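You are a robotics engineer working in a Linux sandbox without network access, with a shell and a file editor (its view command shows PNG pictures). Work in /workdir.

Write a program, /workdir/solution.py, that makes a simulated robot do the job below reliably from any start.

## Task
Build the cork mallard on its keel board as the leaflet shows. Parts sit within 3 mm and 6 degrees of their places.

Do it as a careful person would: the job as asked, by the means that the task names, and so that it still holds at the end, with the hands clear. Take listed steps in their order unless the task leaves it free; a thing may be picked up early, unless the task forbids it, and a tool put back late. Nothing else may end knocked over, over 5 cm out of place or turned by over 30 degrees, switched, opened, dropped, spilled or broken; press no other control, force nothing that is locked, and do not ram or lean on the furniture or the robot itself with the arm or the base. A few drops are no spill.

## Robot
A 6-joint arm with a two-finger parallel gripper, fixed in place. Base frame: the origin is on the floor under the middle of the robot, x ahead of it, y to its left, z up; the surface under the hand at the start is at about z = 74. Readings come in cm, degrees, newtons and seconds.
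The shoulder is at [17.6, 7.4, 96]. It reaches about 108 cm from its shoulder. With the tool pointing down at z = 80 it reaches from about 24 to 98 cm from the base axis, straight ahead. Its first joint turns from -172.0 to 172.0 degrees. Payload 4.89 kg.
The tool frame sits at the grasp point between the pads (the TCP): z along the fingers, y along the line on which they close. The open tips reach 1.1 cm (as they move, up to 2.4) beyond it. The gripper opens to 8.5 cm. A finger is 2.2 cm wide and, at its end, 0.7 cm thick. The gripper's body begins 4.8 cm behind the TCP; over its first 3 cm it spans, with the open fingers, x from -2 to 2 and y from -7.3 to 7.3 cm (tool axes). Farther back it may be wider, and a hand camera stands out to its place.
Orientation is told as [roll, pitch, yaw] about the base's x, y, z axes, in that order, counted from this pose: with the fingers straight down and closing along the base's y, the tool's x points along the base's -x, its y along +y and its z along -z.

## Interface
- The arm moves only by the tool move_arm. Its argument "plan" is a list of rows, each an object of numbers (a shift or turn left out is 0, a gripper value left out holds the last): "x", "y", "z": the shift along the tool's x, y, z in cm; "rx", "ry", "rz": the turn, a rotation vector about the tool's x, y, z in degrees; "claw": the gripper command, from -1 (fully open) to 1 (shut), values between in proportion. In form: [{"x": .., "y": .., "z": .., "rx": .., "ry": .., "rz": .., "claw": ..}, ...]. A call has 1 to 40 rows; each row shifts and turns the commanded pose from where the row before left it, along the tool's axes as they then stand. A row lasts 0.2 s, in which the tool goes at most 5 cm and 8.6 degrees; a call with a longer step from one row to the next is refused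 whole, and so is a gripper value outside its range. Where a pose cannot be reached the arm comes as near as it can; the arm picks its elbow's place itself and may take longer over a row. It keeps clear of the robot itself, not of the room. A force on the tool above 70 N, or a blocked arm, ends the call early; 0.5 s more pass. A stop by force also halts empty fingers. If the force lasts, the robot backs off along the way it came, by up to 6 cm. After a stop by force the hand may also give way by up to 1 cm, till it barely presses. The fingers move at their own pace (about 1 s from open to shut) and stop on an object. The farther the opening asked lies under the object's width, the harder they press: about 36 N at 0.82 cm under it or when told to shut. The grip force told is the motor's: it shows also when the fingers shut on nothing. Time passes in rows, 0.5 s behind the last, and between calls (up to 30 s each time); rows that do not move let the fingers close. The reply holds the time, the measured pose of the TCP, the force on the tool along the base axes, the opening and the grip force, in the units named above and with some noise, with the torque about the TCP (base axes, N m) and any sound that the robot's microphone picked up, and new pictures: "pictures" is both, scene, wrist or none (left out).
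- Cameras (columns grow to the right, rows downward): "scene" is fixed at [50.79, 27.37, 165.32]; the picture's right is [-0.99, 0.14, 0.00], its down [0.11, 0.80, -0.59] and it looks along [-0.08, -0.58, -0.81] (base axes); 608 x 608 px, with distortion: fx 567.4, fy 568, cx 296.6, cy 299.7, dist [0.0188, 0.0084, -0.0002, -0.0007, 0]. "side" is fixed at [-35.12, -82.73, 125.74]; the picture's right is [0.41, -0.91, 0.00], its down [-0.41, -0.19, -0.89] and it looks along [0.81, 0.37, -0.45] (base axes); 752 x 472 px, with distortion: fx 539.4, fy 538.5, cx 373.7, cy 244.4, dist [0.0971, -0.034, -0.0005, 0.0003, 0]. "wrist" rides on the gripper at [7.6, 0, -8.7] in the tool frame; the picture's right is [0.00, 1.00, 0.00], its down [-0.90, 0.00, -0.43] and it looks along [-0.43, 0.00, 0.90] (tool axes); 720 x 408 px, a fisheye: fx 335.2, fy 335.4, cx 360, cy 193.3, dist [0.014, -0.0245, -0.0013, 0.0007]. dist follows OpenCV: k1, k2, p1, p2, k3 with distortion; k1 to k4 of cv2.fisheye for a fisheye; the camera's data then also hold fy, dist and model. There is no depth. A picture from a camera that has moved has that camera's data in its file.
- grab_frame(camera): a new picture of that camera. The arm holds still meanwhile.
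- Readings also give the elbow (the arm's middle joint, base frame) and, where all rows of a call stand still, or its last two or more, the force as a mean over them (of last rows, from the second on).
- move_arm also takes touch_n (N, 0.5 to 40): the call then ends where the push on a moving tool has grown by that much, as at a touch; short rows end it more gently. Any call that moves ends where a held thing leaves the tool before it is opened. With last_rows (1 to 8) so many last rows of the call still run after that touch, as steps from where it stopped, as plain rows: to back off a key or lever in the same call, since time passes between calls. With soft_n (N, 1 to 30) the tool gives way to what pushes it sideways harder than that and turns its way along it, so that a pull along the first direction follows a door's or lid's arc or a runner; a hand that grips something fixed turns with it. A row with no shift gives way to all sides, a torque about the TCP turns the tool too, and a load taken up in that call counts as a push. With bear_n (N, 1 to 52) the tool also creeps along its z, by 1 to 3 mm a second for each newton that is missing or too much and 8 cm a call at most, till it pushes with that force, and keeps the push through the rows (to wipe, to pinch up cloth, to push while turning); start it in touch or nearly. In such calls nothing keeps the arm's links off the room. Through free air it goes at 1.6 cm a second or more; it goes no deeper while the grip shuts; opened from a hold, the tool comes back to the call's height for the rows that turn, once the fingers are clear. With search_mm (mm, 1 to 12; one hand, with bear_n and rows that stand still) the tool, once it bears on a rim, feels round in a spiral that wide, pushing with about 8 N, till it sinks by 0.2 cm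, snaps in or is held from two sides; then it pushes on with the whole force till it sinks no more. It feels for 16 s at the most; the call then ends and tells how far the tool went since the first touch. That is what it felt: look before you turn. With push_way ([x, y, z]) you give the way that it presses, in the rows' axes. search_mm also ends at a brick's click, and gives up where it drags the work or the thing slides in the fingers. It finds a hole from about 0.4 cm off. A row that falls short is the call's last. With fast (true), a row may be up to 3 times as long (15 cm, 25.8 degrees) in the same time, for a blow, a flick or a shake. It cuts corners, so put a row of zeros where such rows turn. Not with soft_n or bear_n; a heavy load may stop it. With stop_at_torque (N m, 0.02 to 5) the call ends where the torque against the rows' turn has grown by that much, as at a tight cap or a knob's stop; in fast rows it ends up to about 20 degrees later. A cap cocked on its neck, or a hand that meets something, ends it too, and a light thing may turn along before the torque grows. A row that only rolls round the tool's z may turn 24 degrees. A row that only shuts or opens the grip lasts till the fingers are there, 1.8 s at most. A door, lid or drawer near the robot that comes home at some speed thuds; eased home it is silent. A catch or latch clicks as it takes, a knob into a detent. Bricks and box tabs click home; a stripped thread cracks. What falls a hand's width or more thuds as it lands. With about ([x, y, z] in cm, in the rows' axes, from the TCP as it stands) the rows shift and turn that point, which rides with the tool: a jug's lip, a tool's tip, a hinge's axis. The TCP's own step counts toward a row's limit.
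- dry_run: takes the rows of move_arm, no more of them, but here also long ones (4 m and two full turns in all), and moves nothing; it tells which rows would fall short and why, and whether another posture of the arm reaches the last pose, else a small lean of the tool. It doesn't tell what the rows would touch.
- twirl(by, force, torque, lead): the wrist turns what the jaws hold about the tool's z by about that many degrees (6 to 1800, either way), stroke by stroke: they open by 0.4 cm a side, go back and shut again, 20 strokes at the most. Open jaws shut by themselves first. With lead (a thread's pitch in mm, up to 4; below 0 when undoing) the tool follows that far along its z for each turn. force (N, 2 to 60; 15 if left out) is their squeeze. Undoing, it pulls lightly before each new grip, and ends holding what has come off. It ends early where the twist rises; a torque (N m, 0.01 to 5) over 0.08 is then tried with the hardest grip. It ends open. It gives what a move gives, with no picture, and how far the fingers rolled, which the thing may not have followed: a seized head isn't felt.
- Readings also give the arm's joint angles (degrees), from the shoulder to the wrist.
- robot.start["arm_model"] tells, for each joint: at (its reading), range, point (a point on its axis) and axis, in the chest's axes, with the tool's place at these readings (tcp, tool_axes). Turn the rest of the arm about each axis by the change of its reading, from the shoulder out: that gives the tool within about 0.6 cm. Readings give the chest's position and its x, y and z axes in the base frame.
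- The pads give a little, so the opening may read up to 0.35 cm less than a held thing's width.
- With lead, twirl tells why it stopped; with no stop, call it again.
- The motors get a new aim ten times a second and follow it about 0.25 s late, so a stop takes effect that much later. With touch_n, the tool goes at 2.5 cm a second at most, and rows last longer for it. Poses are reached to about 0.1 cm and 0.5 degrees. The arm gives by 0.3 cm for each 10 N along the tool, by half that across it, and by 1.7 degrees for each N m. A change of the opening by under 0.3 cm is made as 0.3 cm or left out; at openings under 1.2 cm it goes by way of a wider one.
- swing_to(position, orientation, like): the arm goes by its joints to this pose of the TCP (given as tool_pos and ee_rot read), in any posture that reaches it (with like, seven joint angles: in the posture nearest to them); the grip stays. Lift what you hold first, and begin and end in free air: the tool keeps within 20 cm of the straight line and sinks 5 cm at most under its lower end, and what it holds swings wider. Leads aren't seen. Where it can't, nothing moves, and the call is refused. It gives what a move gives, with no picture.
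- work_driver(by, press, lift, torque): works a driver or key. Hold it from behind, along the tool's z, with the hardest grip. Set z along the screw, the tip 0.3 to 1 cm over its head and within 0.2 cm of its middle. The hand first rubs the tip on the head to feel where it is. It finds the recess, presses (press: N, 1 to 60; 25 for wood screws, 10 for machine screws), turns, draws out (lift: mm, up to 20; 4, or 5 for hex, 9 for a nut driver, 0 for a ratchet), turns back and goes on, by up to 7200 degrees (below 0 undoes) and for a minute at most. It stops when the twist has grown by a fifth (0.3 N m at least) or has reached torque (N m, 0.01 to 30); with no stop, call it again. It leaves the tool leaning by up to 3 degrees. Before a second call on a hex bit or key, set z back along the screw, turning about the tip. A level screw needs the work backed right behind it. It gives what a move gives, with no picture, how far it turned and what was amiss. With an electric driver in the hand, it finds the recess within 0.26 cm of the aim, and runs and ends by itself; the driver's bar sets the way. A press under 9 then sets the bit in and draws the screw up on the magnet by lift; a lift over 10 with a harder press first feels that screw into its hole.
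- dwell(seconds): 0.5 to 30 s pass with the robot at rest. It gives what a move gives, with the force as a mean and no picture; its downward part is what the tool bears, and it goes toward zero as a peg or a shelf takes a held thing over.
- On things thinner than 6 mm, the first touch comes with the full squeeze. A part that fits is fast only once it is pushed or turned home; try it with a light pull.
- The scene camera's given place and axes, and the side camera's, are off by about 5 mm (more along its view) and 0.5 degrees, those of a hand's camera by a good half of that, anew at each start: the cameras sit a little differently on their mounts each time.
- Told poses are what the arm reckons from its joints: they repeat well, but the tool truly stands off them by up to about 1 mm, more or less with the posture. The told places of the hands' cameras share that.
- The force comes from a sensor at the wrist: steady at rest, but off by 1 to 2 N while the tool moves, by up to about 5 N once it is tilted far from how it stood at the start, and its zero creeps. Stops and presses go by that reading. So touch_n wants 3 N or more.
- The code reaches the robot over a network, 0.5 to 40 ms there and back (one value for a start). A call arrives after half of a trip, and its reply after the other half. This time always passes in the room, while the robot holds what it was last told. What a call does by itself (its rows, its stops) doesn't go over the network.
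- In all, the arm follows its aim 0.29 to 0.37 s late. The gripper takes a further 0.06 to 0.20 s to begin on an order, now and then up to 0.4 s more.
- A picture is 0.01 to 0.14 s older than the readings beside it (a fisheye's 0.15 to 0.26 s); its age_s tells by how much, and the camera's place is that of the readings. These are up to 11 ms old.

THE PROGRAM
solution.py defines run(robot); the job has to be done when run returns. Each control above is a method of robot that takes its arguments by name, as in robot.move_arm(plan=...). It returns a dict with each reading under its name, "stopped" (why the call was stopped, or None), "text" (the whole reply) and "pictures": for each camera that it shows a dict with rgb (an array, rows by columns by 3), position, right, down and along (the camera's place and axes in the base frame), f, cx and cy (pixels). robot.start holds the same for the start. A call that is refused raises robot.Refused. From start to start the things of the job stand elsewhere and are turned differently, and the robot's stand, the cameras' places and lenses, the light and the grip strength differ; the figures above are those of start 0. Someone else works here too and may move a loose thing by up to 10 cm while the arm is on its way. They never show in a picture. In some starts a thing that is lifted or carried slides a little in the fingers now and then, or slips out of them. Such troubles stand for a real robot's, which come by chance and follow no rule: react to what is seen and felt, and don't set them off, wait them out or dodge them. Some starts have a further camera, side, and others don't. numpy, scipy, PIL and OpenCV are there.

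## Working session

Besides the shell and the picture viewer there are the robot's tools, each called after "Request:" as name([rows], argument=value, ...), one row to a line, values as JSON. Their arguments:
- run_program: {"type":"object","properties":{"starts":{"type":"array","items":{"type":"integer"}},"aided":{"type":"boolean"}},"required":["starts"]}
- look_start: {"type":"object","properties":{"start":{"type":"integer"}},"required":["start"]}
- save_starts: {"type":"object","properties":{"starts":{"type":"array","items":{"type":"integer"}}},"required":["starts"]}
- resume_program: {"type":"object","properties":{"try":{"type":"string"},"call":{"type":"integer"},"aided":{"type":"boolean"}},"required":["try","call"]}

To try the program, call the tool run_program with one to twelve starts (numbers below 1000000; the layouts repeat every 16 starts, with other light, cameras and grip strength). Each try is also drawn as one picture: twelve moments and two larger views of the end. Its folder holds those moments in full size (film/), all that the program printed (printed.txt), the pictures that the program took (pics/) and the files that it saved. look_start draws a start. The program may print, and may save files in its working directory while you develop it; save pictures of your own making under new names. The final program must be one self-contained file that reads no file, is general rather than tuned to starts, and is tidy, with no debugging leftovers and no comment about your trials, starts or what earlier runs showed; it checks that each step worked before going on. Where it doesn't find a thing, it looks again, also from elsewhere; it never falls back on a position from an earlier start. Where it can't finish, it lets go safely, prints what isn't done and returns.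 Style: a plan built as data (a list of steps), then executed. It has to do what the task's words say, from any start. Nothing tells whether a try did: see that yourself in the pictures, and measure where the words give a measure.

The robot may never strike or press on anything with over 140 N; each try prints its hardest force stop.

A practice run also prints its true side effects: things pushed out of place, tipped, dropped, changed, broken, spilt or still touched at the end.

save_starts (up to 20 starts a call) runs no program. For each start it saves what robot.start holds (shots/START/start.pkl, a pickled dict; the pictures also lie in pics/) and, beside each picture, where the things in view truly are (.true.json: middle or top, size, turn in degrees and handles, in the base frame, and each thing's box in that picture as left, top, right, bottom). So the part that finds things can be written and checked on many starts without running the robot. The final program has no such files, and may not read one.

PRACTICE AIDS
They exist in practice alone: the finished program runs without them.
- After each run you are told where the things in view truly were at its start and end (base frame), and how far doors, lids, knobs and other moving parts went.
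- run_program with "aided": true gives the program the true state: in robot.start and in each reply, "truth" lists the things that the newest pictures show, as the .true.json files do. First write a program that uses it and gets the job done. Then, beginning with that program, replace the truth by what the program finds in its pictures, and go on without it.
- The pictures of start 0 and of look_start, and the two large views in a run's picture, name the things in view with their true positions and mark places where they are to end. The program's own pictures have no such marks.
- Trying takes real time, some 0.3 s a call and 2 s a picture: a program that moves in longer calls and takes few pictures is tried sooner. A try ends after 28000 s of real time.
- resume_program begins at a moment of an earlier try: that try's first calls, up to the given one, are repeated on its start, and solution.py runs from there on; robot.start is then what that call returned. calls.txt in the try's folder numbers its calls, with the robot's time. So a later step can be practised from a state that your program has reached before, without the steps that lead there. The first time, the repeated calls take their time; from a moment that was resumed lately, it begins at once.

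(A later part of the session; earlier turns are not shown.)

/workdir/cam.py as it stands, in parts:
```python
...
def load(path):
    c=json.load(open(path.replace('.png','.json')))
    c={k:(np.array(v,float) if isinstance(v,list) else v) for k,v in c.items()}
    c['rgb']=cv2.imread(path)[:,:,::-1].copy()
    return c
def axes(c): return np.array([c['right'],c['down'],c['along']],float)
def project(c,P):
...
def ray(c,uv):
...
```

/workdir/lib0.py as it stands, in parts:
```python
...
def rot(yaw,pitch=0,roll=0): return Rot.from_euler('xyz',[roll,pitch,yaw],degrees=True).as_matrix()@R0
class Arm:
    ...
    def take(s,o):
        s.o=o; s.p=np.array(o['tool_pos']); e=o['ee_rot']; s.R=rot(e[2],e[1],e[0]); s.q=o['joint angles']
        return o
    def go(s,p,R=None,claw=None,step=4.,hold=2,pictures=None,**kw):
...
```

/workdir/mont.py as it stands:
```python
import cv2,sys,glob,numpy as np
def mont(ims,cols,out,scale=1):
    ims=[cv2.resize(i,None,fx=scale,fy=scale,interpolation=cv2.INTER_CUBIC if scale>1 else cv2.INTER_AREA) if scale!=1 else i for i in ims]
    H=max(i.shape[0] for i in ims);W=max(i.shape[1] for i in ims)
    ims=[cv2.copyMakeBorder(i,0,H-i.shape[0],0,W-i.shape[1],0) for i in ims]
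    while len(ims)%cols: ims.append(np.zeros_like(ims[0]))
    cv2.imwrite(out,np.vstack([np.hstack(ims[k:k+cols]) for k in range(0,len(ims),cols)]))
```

View /workdir/v/a.png

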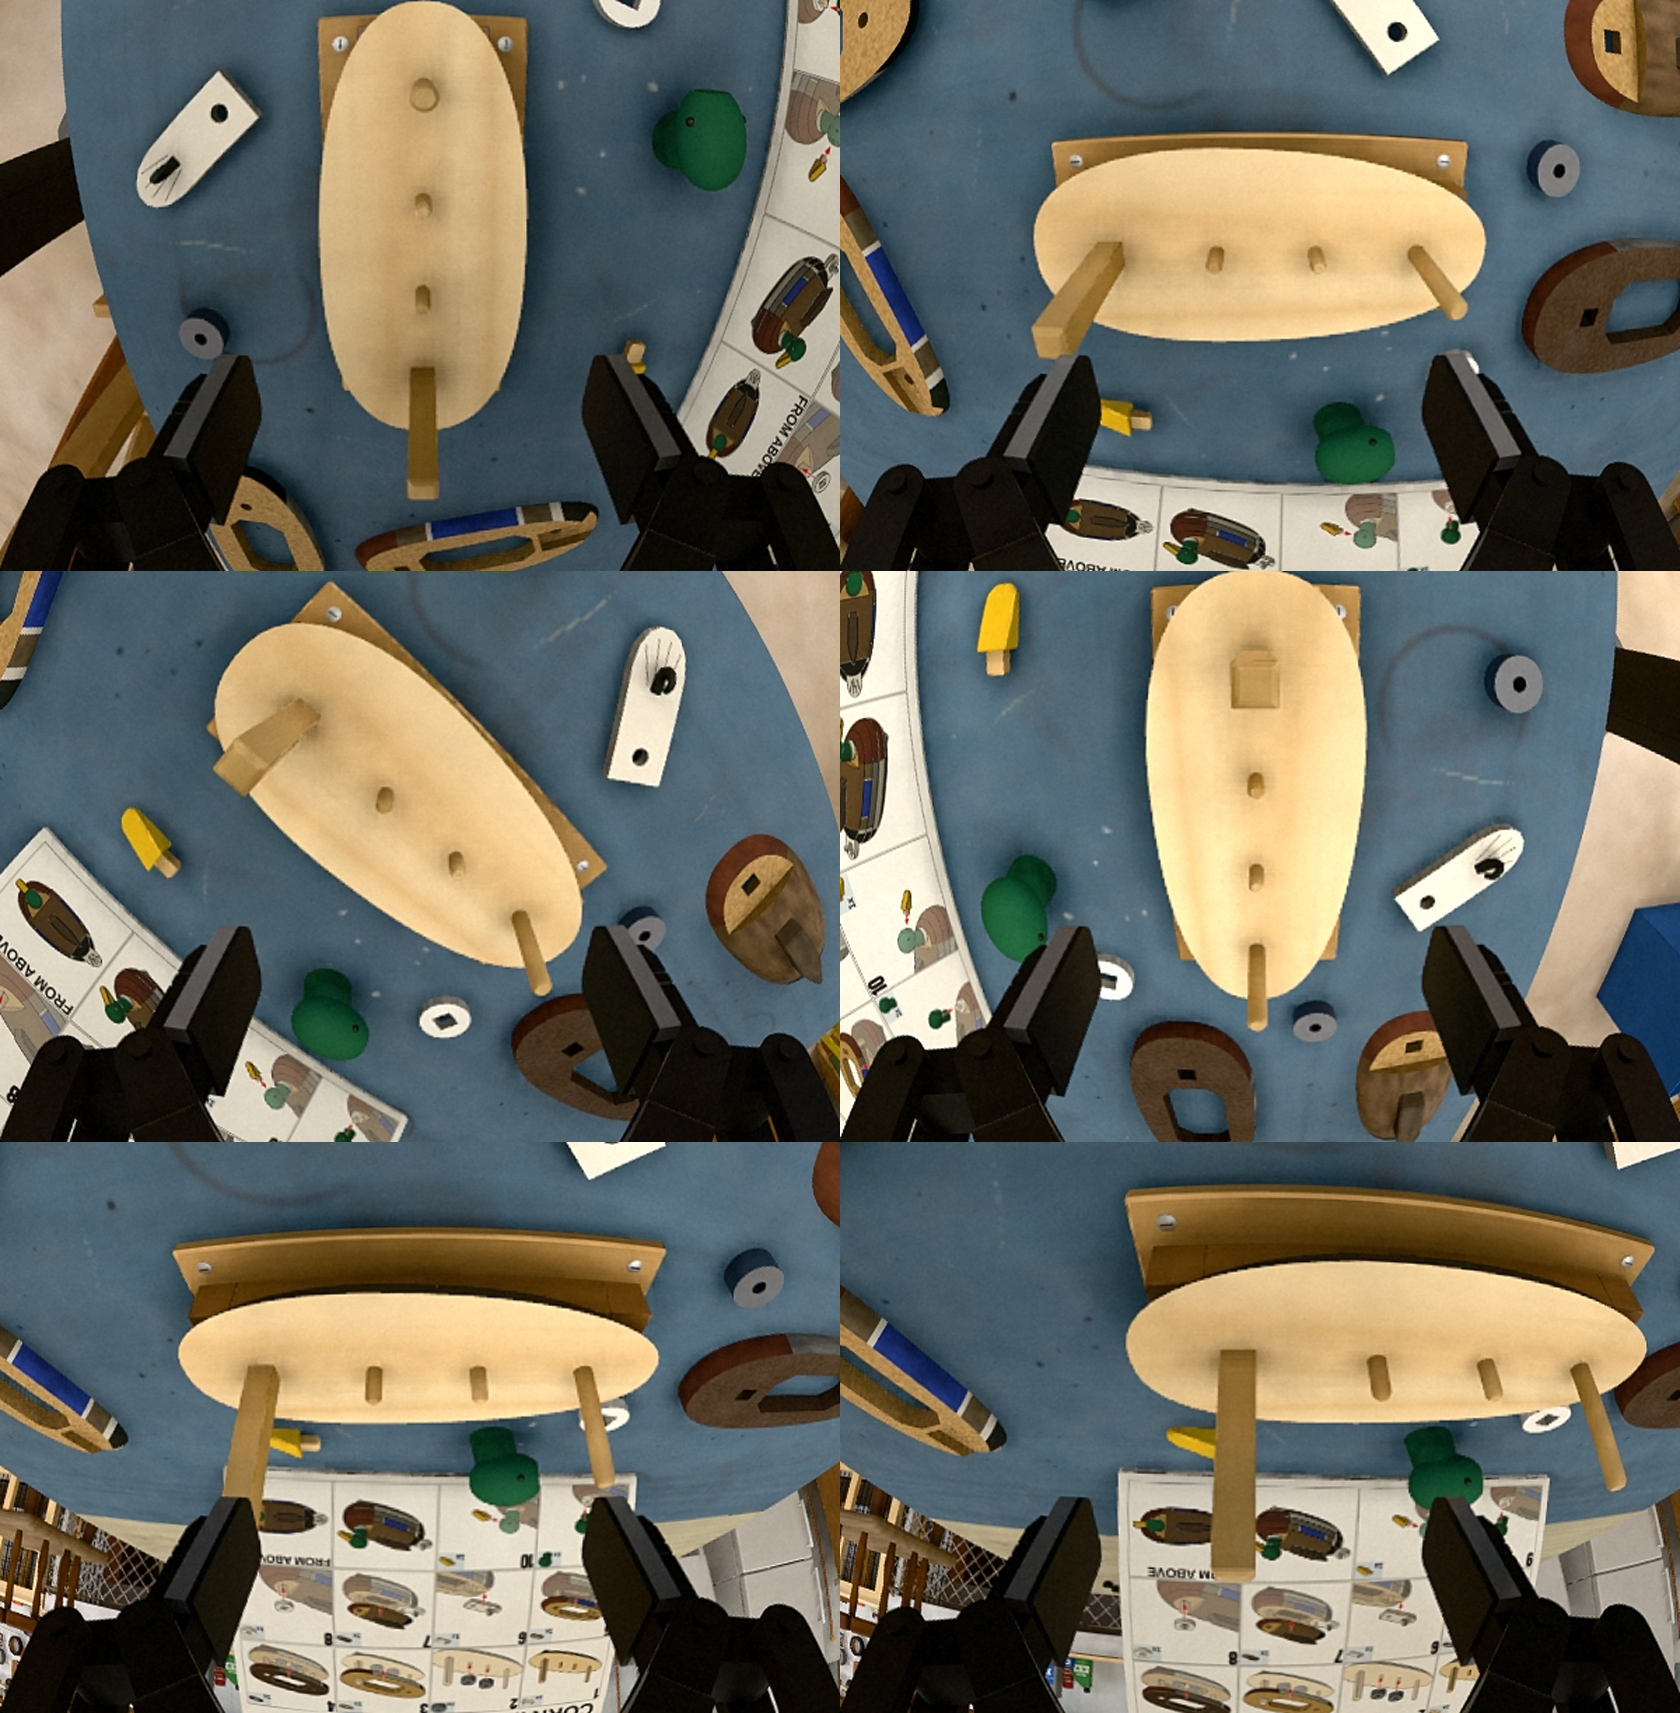

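View /workdir/v/b.png

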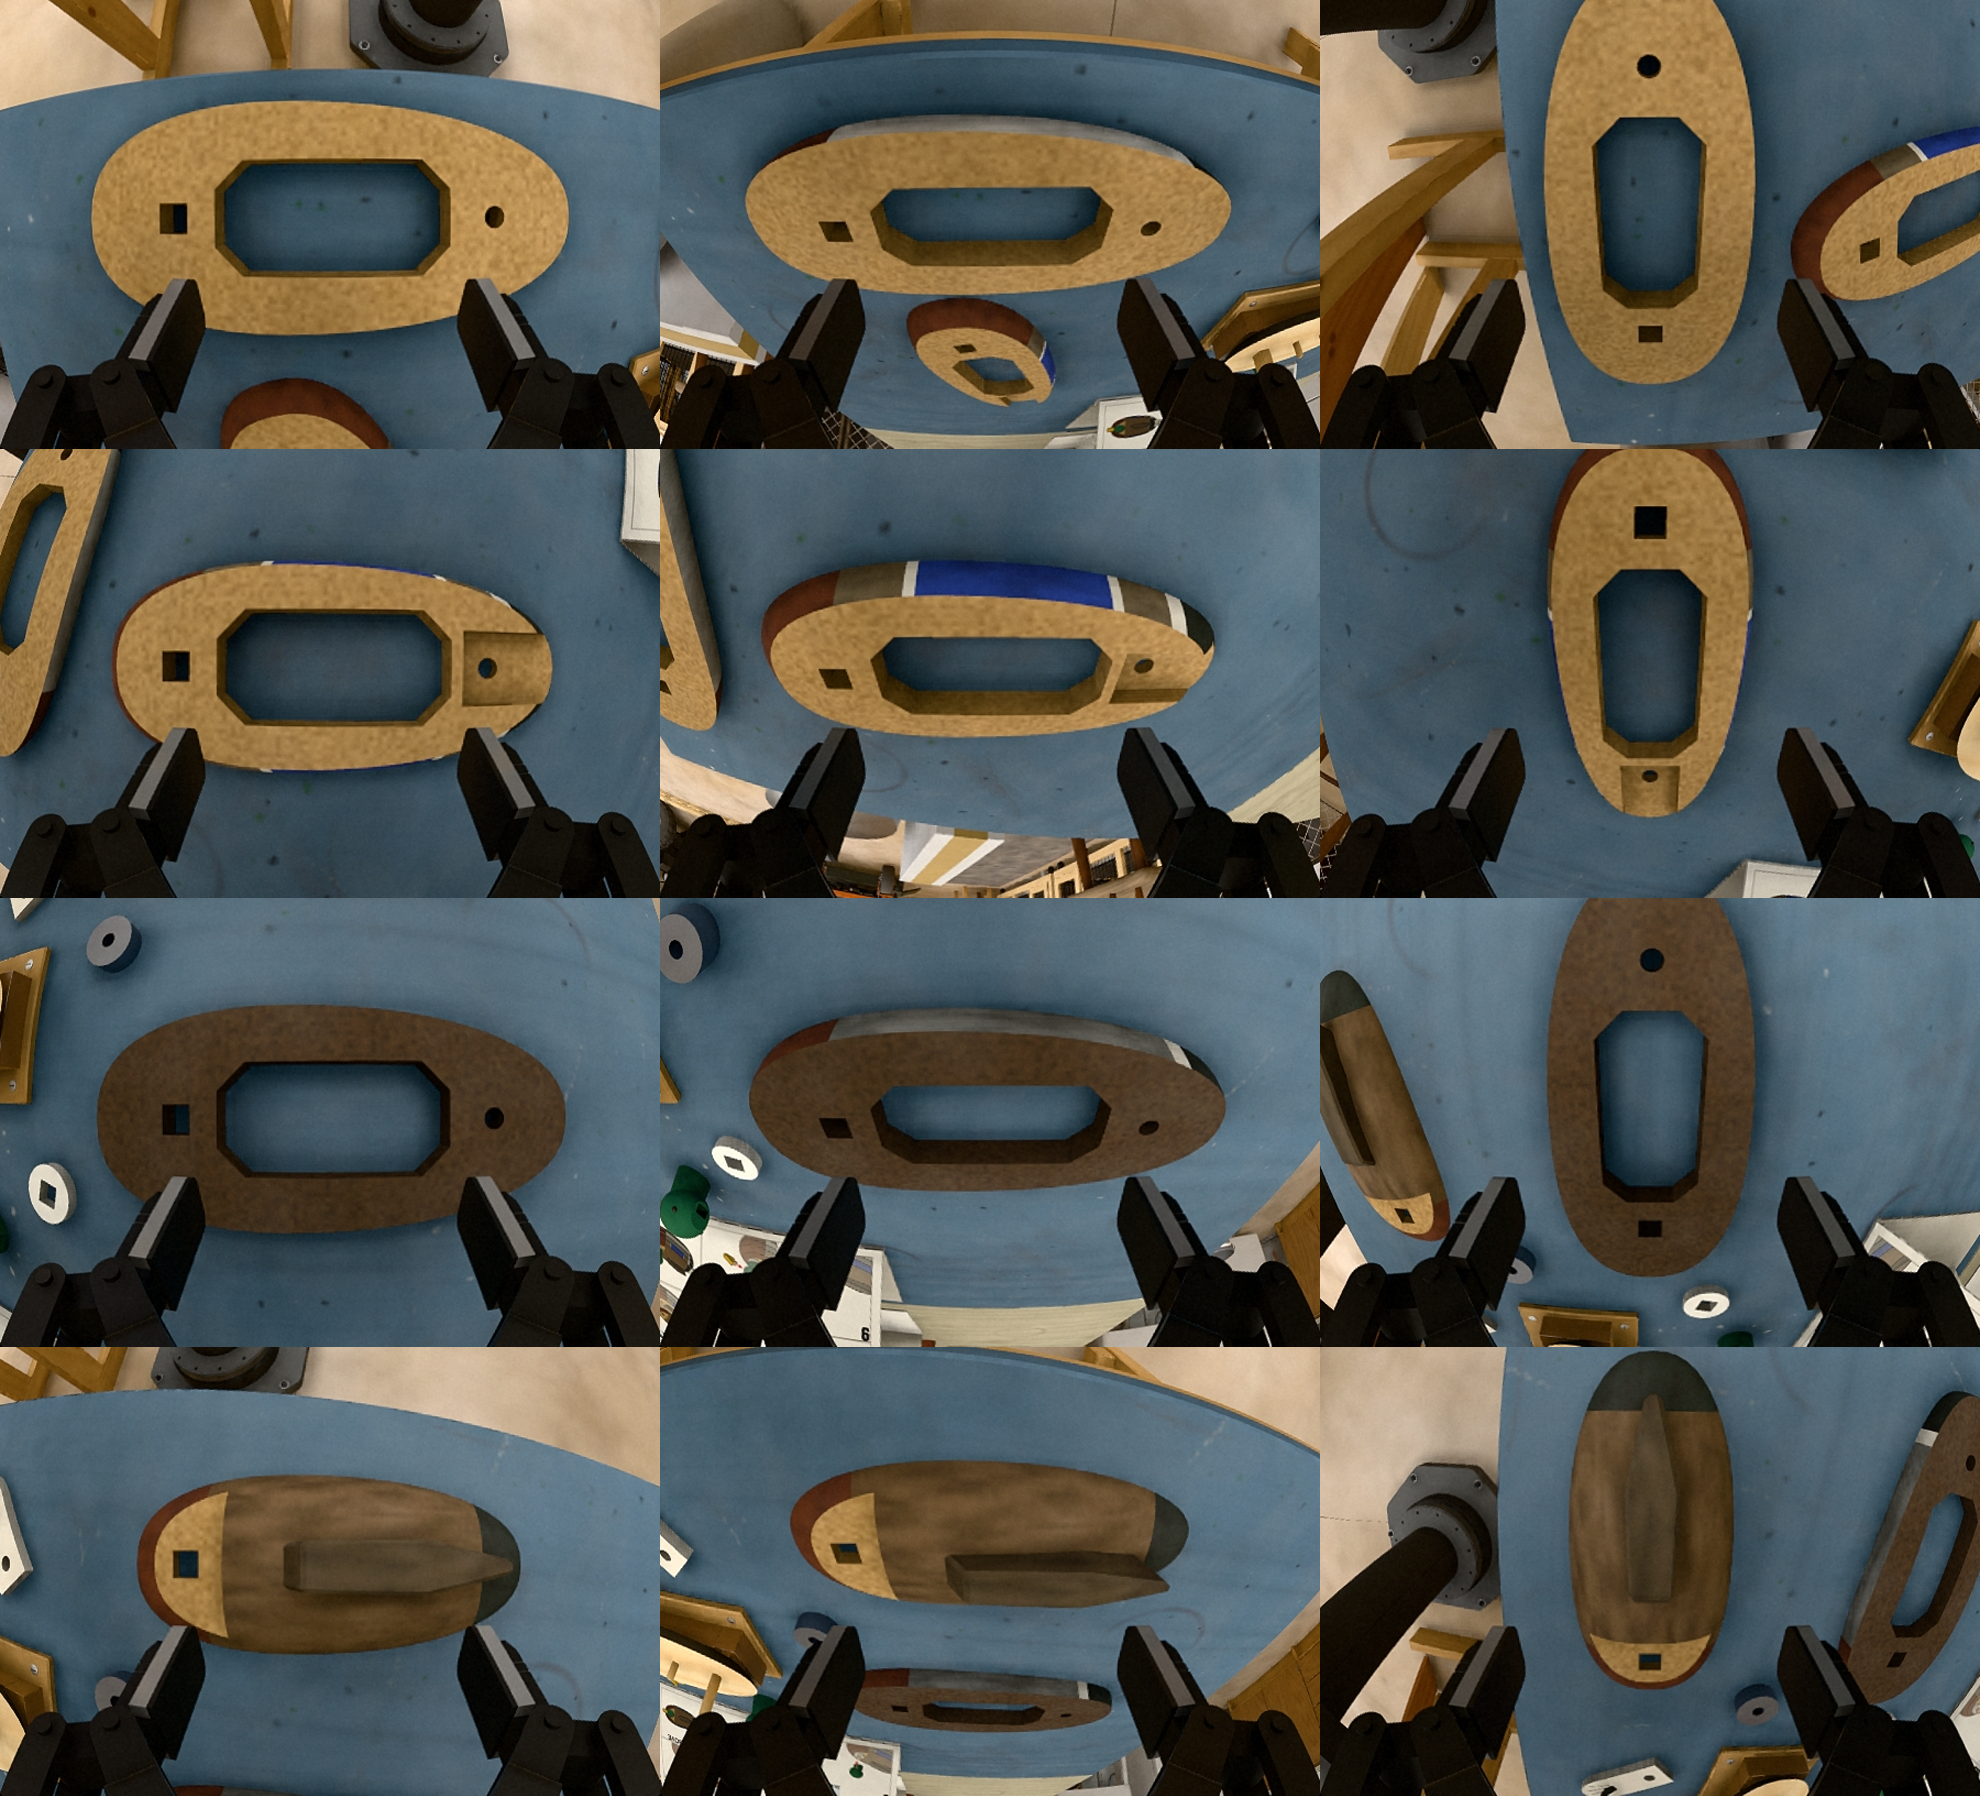

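View /workdir/v/c.png

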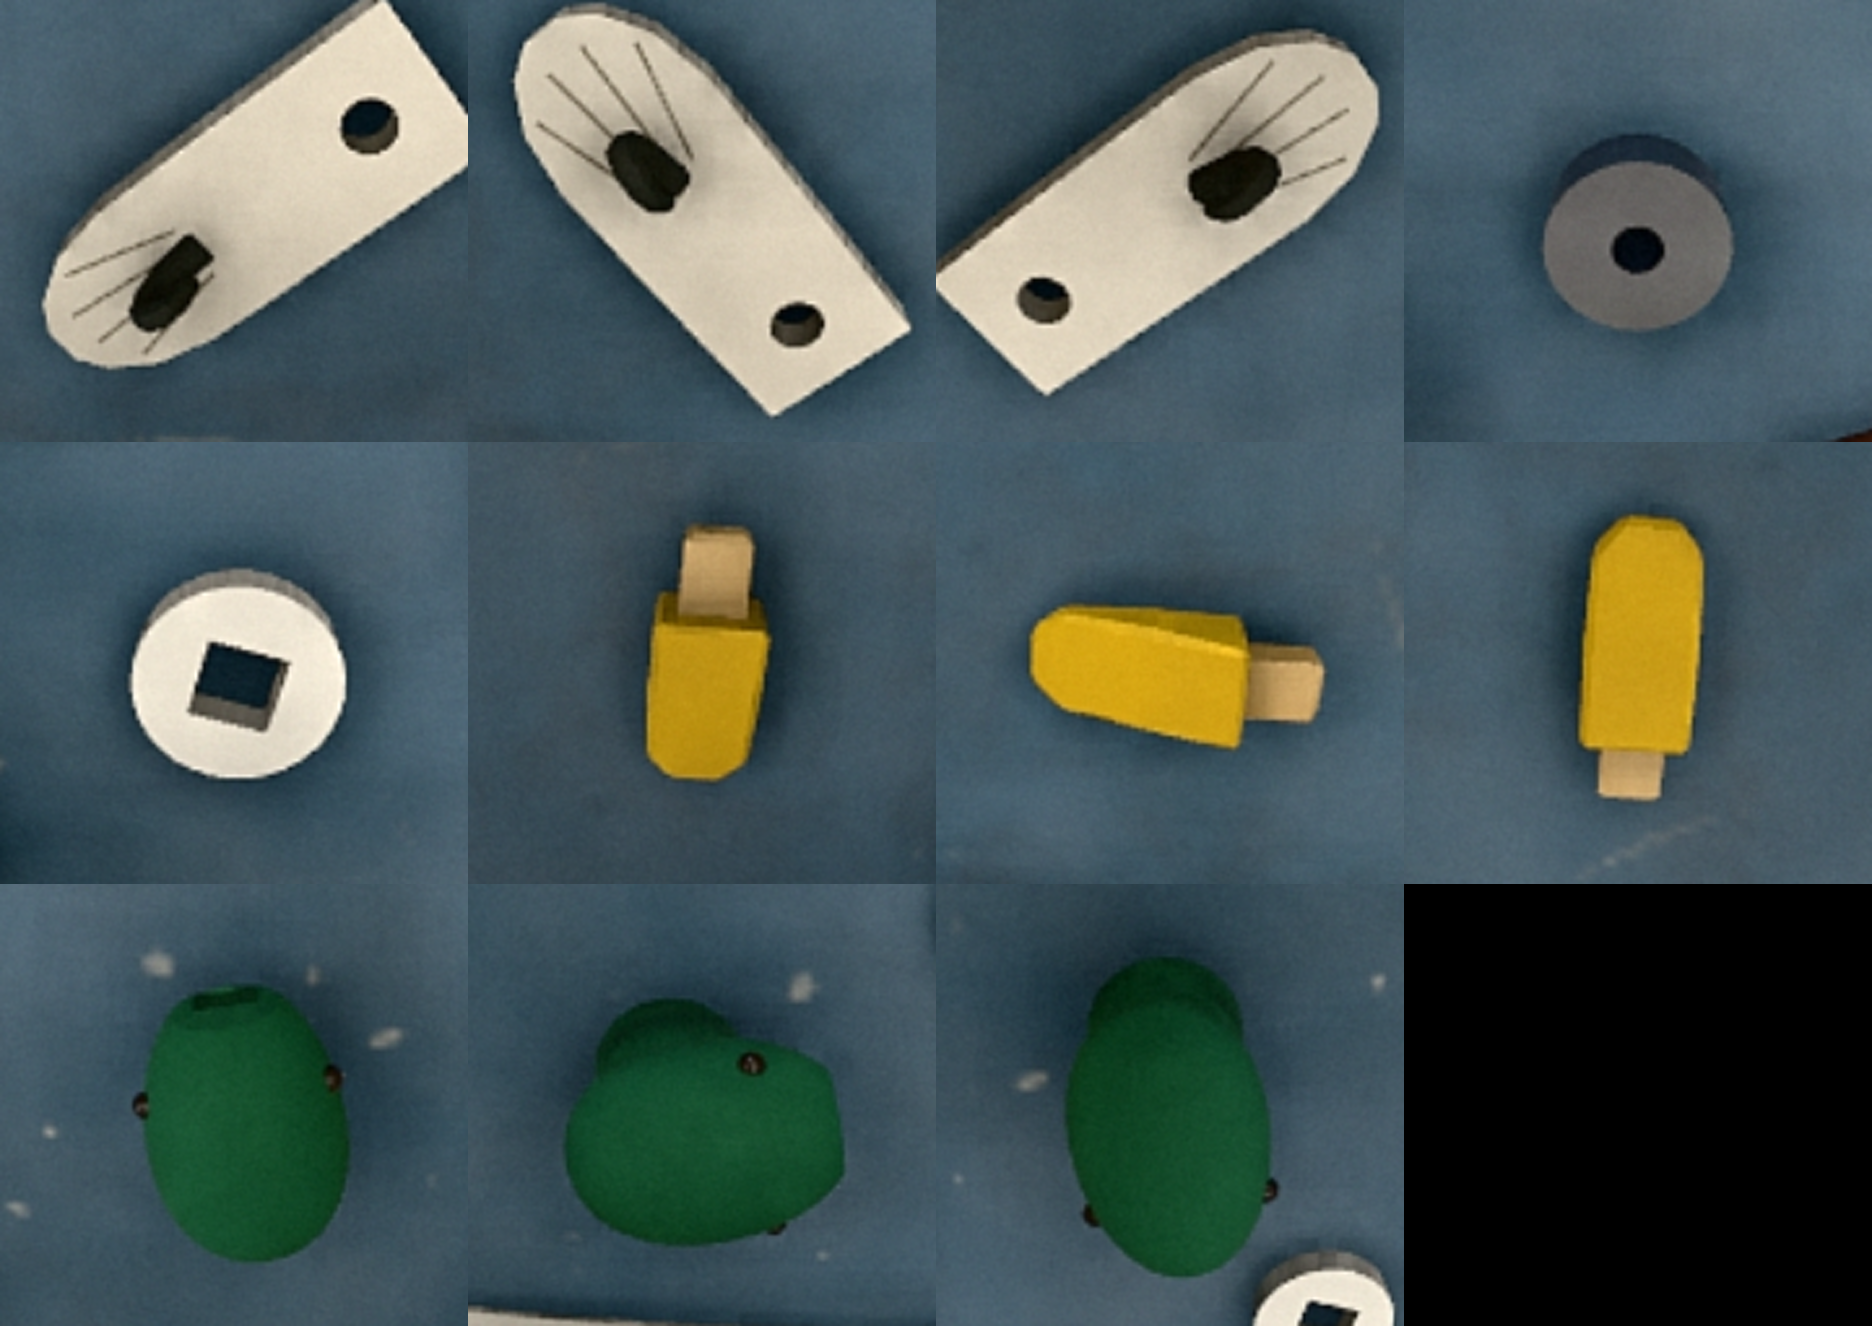

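```bash
cd /workdir; cat > ba.py <<'E'
from cam import *
import glob,sys
from scipy.spatial.transform import Rotation as Rot
from scipy.optimize import least_squares
def corr(c,h):
    d=dict(c);A=axes(c)
    d['position']=c['position']+h[:3]@A
    A2=Rot.from_rotvec(np.radians(h[3:6])).as_matrix().T@A
    d['right'],d['down'],d['along']=A2
    return d
def ortho(c,cen,ex,ey,w,h,res):
    u,v=np.meshgrid(np.arange(-w,w,res)+res/2,-(np.arange(-h,h,res)+res/2))
    P=np.array(cen)+u[...,None]*np.array(ex)+v[...,None]*np.array(ey)
    m=project(c,P).astype(np.float32)
    return cv2.remap(c['rgb'],m[...,0],m[...,1],cv2.INTER_CUBIC)
if __name__=='__main__':
    run=sys.argv[1]
    fs=sorted(glob.glob(run+'/pics/*wrist.png'))
    cs=[load(f) for f in fs]
    sift=cv2.SIFT_create(4000,contrastThreshold=0.012)
    F=[]
    for c in cs:
        g=cv2.cvtColor(c['rgb'],cv2.COLOR_RGB2GRAY);m=np.full(g.shape,255,np.uint8);m[240:,:260]=0;m[240:,460:]=0;m[380:]=0;m[:,:40]=0;m[:,680:]=0
        k,d=sift.detectAndCompute(g,m);F.append((np.array([x.pt for x in k])-0.25,d))
    M=[]
    for i in range(len(cs)):
        for j in range(i+1,len(cs)):
            b=np.linalg.norm(cs[i]['position']-cs[j]['position'])
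            if b>22 or b<2: continue
            m=cv2.BFMatcher().knnMatch(F[i][1],F[j][1],k=2)
            m=[(a.queryIdx,a.trainIdx) for a,b in m if a.distance<0.7*b.distance]
            if len(m)<10: continue
            m=np.array(m);M.append((i,j,F[i][0][m[:,0]],F[j][0][m[:,1]]))
    def res(h):
        cc=[corr(c,h) for c in cs];out=[]
        for i,j,a,b in M:
            ra,rb=ray(cc[i],a),ray(cc[j],b);t=cc[j]['position']-cc[i]['position'];t/=np.linalg.norm(t)
            na,nb=np.cross(t,ra),np.cross(t,rb)
            out.append(335*np.sum(na*rb,1)/np.sqrt(np.sum(na**2,1)+np.sum(nb**2,1)))
        return np.concatenate(out+[h[:3]/.5,h[3:]/.5])
    h=np.zeros(6)
    for s in (3,1,.4):
        r=least_squares(res,h,loss='cauchy',f_scale=s);h=r.x;e=res(h);print(h.round(3),len(e),np.median(abs(e)),np.median(abs(res(h*0))))
    np.save(run+'/h.npy',h)
E
python3 ba.py runs/003_start0
```

```text
[-0.064 -0.132  0.75   0.118  0.211  0.012] 5713 3.8731376926632355 4.857293123662197
[-0.052 -0.16   0.755  0.045  0.184  0.011] 5713 3.8887249247767164 4.857293123662197
[-0.052 -0.171  0.755  0.015  0.183  0.012] 5713 3.905398877418161 4.857293123662197
```

```bash
cd /workdir; cat >> ba.py <<'E'
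    e=res(h);k=0
    for i,j,a,b in M:
        x=e[k:k+len(a)];k+=len(a)
        if (abs(x)<3).sum()>15: print(i,j,len(a),(abs(x)<3).sum(),np.median(x[abs(x)<3]).round(2),np.std(x[abs(x)<3]).round(2))
E
python3 ba.py runs/003_start0 | column -c 200; cat runs/003_start0/pics/014_wrist.json
```

```text
{"position": [59.71, -37.81, 100.83], "right": [0.7068, -0.7074, -0.0013], "down": [-0.6388, -0.6388, 0.4288], "along": [-0.3042, -0.3022, -0.9034], "f": 335.2, "cx": 360.0, "cy": 193.3, "fy": 335.4, "dist": [0.014, -0.0245, -0.0013, 0.0007], "model": "fisheye", "age_s": 0.219}bash: column: command not found
Exception ignored on flushing sys.stdout:
BrokenPipeError: [Errno 32] Broken pipe
```

```bash
cd /workdir; python3 ba.py runs/003_start0 | tr '\n' ';'
```

```text
[-0.064 -0.132  0.75   0.118  0.211  0.012] 5713 3.8731376926632355 4.857293123662197;[-0.052 -0.16   0.755  0.045  0.184  0.011] 5713 3.8887249247767164 4.857293123662197;[-0.052 -0.171  0.755  0.015  0.183  0.012] 5713 3.905398877418161 4.857293123662197;0 8 50 32 0.32 0.89;0 9 68 44 0.12 0.79;0 10 56 35 0.07 0.84;1 2 72 38 0.07 1.1;1 3 97 68 -0.18 0.7;1 5 38 18 0.15 0.76;2 4 135 95 0.27 0.93;2 6 54 22 0.49 1.06;3 4 95 41 -0.12 1.09;3 5 98 67 0.53 0.76;3 7 41 20 0.04 0.24;3 34 63 43 0.16 0.38;3 35 27 17 0.08 0.46;4 6 134 94 0.24 0.71;4 7 35 16 -0.23 0.59;4 11 54 34 0.0 0.39;4 31 41 22 0.11 0.45;4 36 74 38 -0.15 0.6;5 6 52 28 0.02 0.73;5 7 52 26 0.04 0.45;5 34 75 61 0.23 0.45;5 35 39 29 -0.05 0.41;6 7 34 17 0.04 0.28;6 11 37 19 0.01 0.87;6 31 54 36 0.23 0.61;6 35 37 17 0.19 0.46;6 36 40 20 0.25 0.49;7 8 29 16 0.2 0.42;7 9 47 29 0.16 0.93;7 10 40 19 0.2 0.49;7 11 37 24 0.03 0.45;7 34 43 28 0.05 0.63;7 35 40 21 -0.24 0.59;8 9 63 34 0.12 0.79;8 10 51 27 0.03 0.77;8 11 47 27 -0.01 0.87;9 10 52 35 0.07 0.93;9 11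 39 27 -0.03 0.52;9 12 37 20 0.23 0.98;9 35 30 18 -0.14 0.33;10 11 52 28 0.06 0.75;10 28 32 19 -0.61 0.88;11 13 33 16 0.31 0.62;11 36 60 24 0.16 0.61;12 13 163 136 0.04 0.65;14 15 40 23 0.32 0.53;14 16 182 167 -0.04 0.47;15 16 41 17 -0.12 0.39;16 19 48 18 -0.17 0.29;17 18 48 35 0.05 0.26;17 19 174 149 -0.07 0.51;18 19 40 27 -0.06 0.31;20 22 38 29 0.28 0.3;21 25 28 17 -0.25 0.34;23 25 38 29 -0.15 0.39;23 29 32 24 -0.03 0.56;26 28 35 17 0.16 0.56;30 35 36 22 -0.09 0.34;31 32 34 20 -0.19 0.62;34 35 45 28 0.12 0.57;35 36 47 35 0.2 0.72;
```

```bash
cd /workdir; cat > meas.py <<'E'
from ba import *
from mont import mont
def grid(im,w,h,res,step=1):
    im=im[:,:,::-1].copy();ov=im.copy()
    for x in np.arange(np.ceil(-w),w,step):
        p=int(round((x+w)/res-.5));cv2.line(ov,(p,0),(p,im.shape[0]),(255,255,255) if abs(x)>1e-6 else (0,0,255),1);cv2.putText(im,f'{x:g}',(p+2,12),0,.45,(0,255,255));cv2.putText(ov,f'{x:g}',(p+2,12),0,.45,(0,255,255))
    for y in np.arange(np.ceil(-h),h,step):
        p=int(round((h-y)/res-.5));cv2.line(ov,(0,p),(im.shape[1],p),(255,255,255) if abs(y)>1e-6 else (0,0,255),1);cv2.putText(im,f'{y:g}',(2,p-2),0,.45,(0,255,255));cv2.putText(ov,f'{y:g}',(2,p-2),0,.45,(0,255,255))
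    return cv2.addWeighted(im,.7,ov,.3,0)
def ax(yaw):
    a=np.radians(yaw);return np.array([np.cos(a),np.sin(a),0]),np.array([-np.sin(a),np.cos(a),0])
def pic(n,run='runs/003_start0',h=None):
    return corr(load(f'{run}/pics/{n:03d}_wrist.png'),np.load(run+'/h.npy') if h is None else h)
def top(c,cen,yaw,w,h,res): return grid(ortho(c,cen,*ax(yaw),w,h,res),w,h,res)
def side(c,cen,yaw,w,h,res): return grid(ortho(c,cen,ax(yaw)[0],[0,0,1],w,h,res),w,h,res)
E
python3 -c "
from meas import *
r=.03
mont([top(pic(31),[17.7,-57.4,75.8],-135,14,6.5,r),top(pic(40),[33.2,-72.1,75.7],154,14,6.5,r),top(pic(50),[79.8,-26,75.7],-133,14,6.5,r),top(pic(59),[64,-13.1,74.9],-127,14,6.5,r),
top(pic(17),[53,-44.5,78],-135,14,6.5,r),top(pic(14),[53,-44.5,78],-135,14,6.5,r),side(pic(23),[53,-44.5,81],-135,14,6.5,r),side(pic(61),[64,-13.1,74],-127,14,6.5,r)],2,'v/a.png')
"
```

```text
(no output)
```

View /workdir/v/a.png

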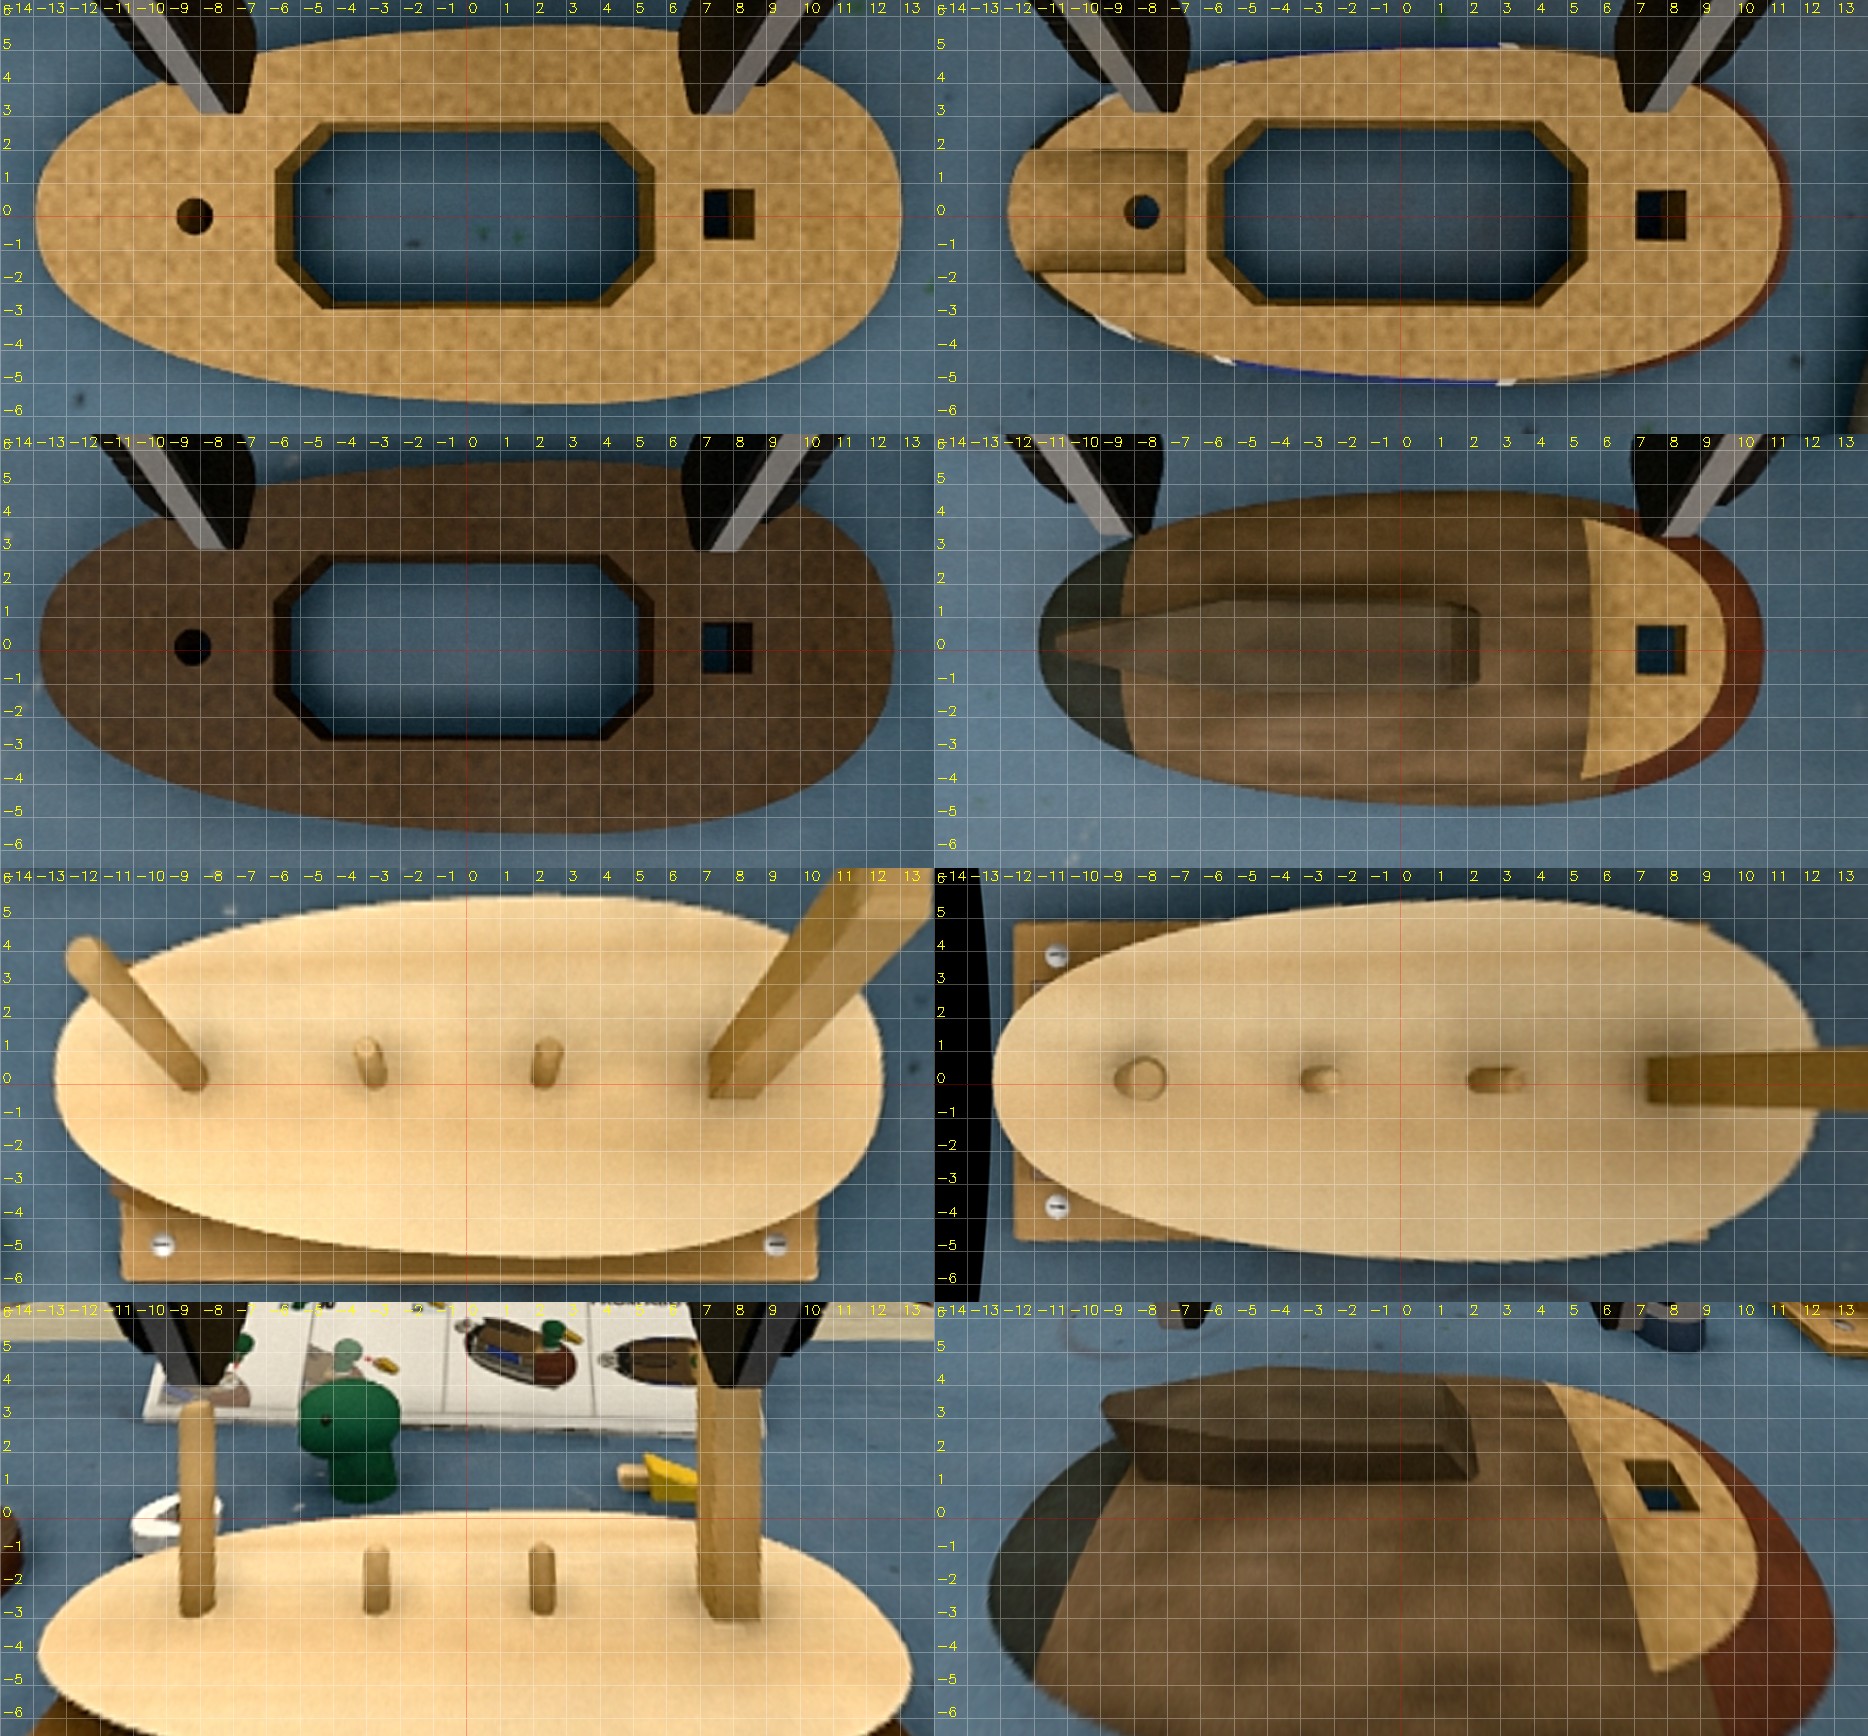

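```bash
cd /workdir; cat lib0.py > solution.py; cat >> solution.py <<'E'
def run(robot):
    a=Arm(robot)
    T={}
    for t in robot.start['truth']: T.setdefault(t['name'],t)
    K=np.array([53,-44.5,74]);Rk=np.array([[-.7071,-.7071,0],[.7071,-.7071,0],[0,0,1]]).T
    def raw(rows,**kw):
        p=a.p;o=a.take(robot.move_arm(plan=rows,**kw));print('raw',rows[0],len(rows),kw,'d tool',np.round(a.R.T@(a.p-p),2),o['tool_pos'],o['ee_rot'],o['clock'],o['contact_force'],o.get('mean force'))
    a.go([53,-44.5,96],rot(-135))
    for i in range(3): raw([{'x':0},{'x':0}])
    for d in (.02,.02,.02,-.02,-.02,-.02,.05,.05,-.05,-.05,.1,.1,-.1,-.1,.3,-.3,1,-1,1,-1): raw([{'x':d},{'x':0}])
    for d in (.1,.1,-.1,-.1,.5,-.5): raw([{'rz':d},{'x':0}])
    for d in (1,1,-1,-1,3,-3): raw([{'z':d},{'x':0}])
    for i in range(2):
        raw([{'z':.5}]*6,touch_n=4);raw([{'z':-3}])
    for i in range(6): a.go([53,-44.5,96],rot(-135))
    n=[0]
    def view(tag,target,yaw,tilt,dist,via=True):
        R=rot(yaw,-tilt)
        along=R@np.array([-.43,0,.903])
        cam=np.array(target)-along*dist
        p=cam-R@np.array([7.6,0,-8.7])
        if via:
            a.go([a.p[0],a.p[1],max(a.p[2],96)],hold=0)
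            cur=a.o['ee_rot'][2]
            if abs(cur-yaw)>150: a.go([p[0],p[1],max(p[2],96)],rot((cur+yaw)/2),hold=0)
            a.go([p[0],p[1],max(p[2],96)],R,hold=0)
        o=a.go(p,R,pictures='wrist',hold=3)
        n[0]+=1; print('PIC',n[0],tag)
        return o
    view('post',K+Rk@[8,0,12.8],-45,35,14)
    view('post',K+Rk@[8,0,12.8],-90,0,13,via=False)
    view('dowel',K+Rk@[-8,0,10.4],-45,35,14)
    view('pegs',K+Rk@[-1,0,6],-45,25,15,via=False)
    c=np.array(T['mallard head']['centre']);y=T['mallard head']['yaw']
    view('head front',c,y-180,35,19)
    view('head front',c,y-180,15,17,via=False)
    view('head top',c,y-180,-25,19,via=False)
    view('head side',c,y-90,30,20)
    view('head back',c,y,30,20)
    c=np.array(T['bill']['centre']);y=T['bill']['yaw']
    view('bill rear',c,y,30,16)
    view('bill top',c,y,-25,16,via=False)
    view('bill side',c,y+90,22,16)
    c=np.array(T['tail board']['centre']);y=T['tail board']['yaw']
    view('tail top',c,y,-25,16)
    view('tail side',c,y-90,35,16)
    a.go([a.p[0],a.p[1],100],rot(-45),pictures='both')
    print(a.o.keys())
    print(robot.dry_run(plan=[{'x':-50}]))
    print(dir(robot))
E
```

```text
(no output)
```

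Request:
run_program(starts=[0], aided=true)

```text
start 0: the program ran to its end; ended at 124 s after 81 calls; force stops 0; side effects: none; picture: runs/004_start0/film.png
truly, at the start (base frame, cm): ballast weight middle [62.9, -28.4, 74.7], turned -105.0 degrees; ballast weight middle [37.1, -39.1, 74.7], turned 10.0 degrees; tan cork ring middle [17.7, -57.4, 74.9], turned -135.0 degrees; dark cork ring middle [79.8, -26.0, 74.9], turned -133.0 degrees; notched cork ring middle [33.2, -72.1, 74.9], turned 154.0 degrees; tail board middle [47.0, -31.1, 75.5], turned -7.0 degrees; cork back middle [64.0, -13.1, 75.8], turned -127.0 degrees; neck collar middle [71.0, -42.5, 74.4], turned 29.0 degrees; mallard head middle [68.5, -50.8, 76.9], turned 54.0 degrees; bill middle [55.8, -62.7, 74.9], turned -140.0 degrees; keel board middle [53.0, -44.5, 80.9], turned -135.0 degrees
truly, at the end (base frame, cm): ballast weight middle [62.9, -28.4, 74.7], turned -105.0 degrees; ballast weight middle [37.1, -39.1, 74.7], turned 10.0 degrees; tan cork ring middle [17.7, -57.4, 74.9], turned -135.0 degrees; dark cork ring middle [79.8, -26.0, 74.9], turned -133.0 degrees; notched cork ring middle [33.2, -72.1, 74.9], turned 154.0 degrees; tail board middle [47.0, -31.1, 75.5], turned -7.0 degrees; cork back middle [64.0, -13.1, 75.8], turned -127.0 degrees; neck collar middle [71.0, -42.5, 74.4], turned 29.0 degrees; mallard head middle [68.5, -50.8, 76.9], turned 54.0 degrees; bill middle [55.8, -62.7, 74.9], turned -140.0 degrees; keel board middle [53.0, -44.5, 80.9], turned -135.0 degrees
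 'ft_torque', 'gripper_width', 'finger_force', 'joint angles', 'elbow', "joints allow a turn about the tool's z of", 'chest position', 'chest axes', 'truth', 'pictures'])
{'stopped': None, 'text': 'would fall short: row 1 (row 1: joint 3 at its end (1 is at the shoulder); short by 12.0 cm and 0.0 degrees; no clear posture reaches the last pose from here)', 'would fall short': 'row 1 (row 1: joint 3 at its end (1 is at the shoulder); short by 12.0 cm and 0.0 degrees; no clear posture reaches the last pose from here)', 'truth': [{'name': 'ballast weight', 'centre': [62.9, -28.4, 74.7], 'size': [3.4, 3.2, 1.4], 'yaw': -105.0, 'tilt': 0, 'foot_top_z': [74.0, 75.4]}, {'name': 'ballast weight', 'centre': [37.1, -39.1, 74.7], 'size': [3.4, 3.2, 1.4], 'yaw': 10.0, 'tilt': 0, 'foot_top_z': [74.0, 75.4]}, {'name': 'tan cork ring', 'centre': [17.7, -57.4, 74.9], 'size': [25.7, 11.1, 1.8], 'yaw': -135.0, 'tilt': 0, 'foot_top_z': [74.0, 75.8]}, {'name': 'dark cork ring', 'centre': [79.8, -26.0, 74.9], 'size': [26.0, 11.2, 1.7], 'yaw': -133.0, 'tilt': 0, 'foot_top_z': [74.0, 75.7]}, {'name': 'notched cork ring', 'centre': [33.2, -72.1, 74.9], 'size': [25.1, 10.8, 1.7], 'yaw': 154.0, 'tilt': 0, 'foot_top_z': [74.0, 75.7]}, {'name': 'tail board', 'centre': [47.0, -31.1, 75.5], 'size': [9.4, 3.6, 3.0], 'yaw': -7.0, 'tilt': 0, 'foot_top_z': [74.0, 77.0]}, {'name': 'cork back', 'centre': [64.0, -13.1, 75.8], 'size': [22.3, 9.6, 3.6], 'yaw': -127.0, 'tilt': 0, 'foot_top_z': [74.0, 77.6]}, {'name': 'neck collar', 'centre': [71.0, -42.5, 74.4], 'size': [3.9, 3.9, 0.9], 'yaw': 29.0, 'tilt': 0, 'foot_top_z': [74.0, 74.9]}, {'name': 'mallard head', 'centre': [68.5, -50.8, 76.9], 'size': [5.5, 3.9, 5.8], 'yaw': 54.0, 'tilt': 0, 'foot_top_z': [74.0, 79.8]}, {'name': 'bill', 'centre': [55.8, -62.7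, 74.9], 'size': [5.5, 2.1, 1.8], 'yaw': -140.0, 'tilt': 0, 'foot_top_z': [74.0, 75.8]}, {'name': 'keel board', 'centre': [53.0, -44.5, 80.9], 'size': [24.4, 10.5, 11.8], 'yaw': -135.0, 'tilt': 0, 'foot_top_z': [75.0, 86.8]}], 'pictures': {}}
['Refused', '__class__', '__delattr__', '__dict__', '__dir__', '__doc__', '__eq__', '__firstlineno__', '__format__', '__ge__', '__getattr__', '__getattribute__', '__getstate__', '__gt__', '__hash__', '__init__', '__init_subclass__', '__le__', '__lt__', '__module__', '__ne__', '__new__', '__reduce__', '__reduce_ex__', '__repr__', '__setattr__', '__sizeof__', '__static_attributes__', '__str__', '__subclasshook__', '__weakref__', '_answer', '_n', 'start']
```

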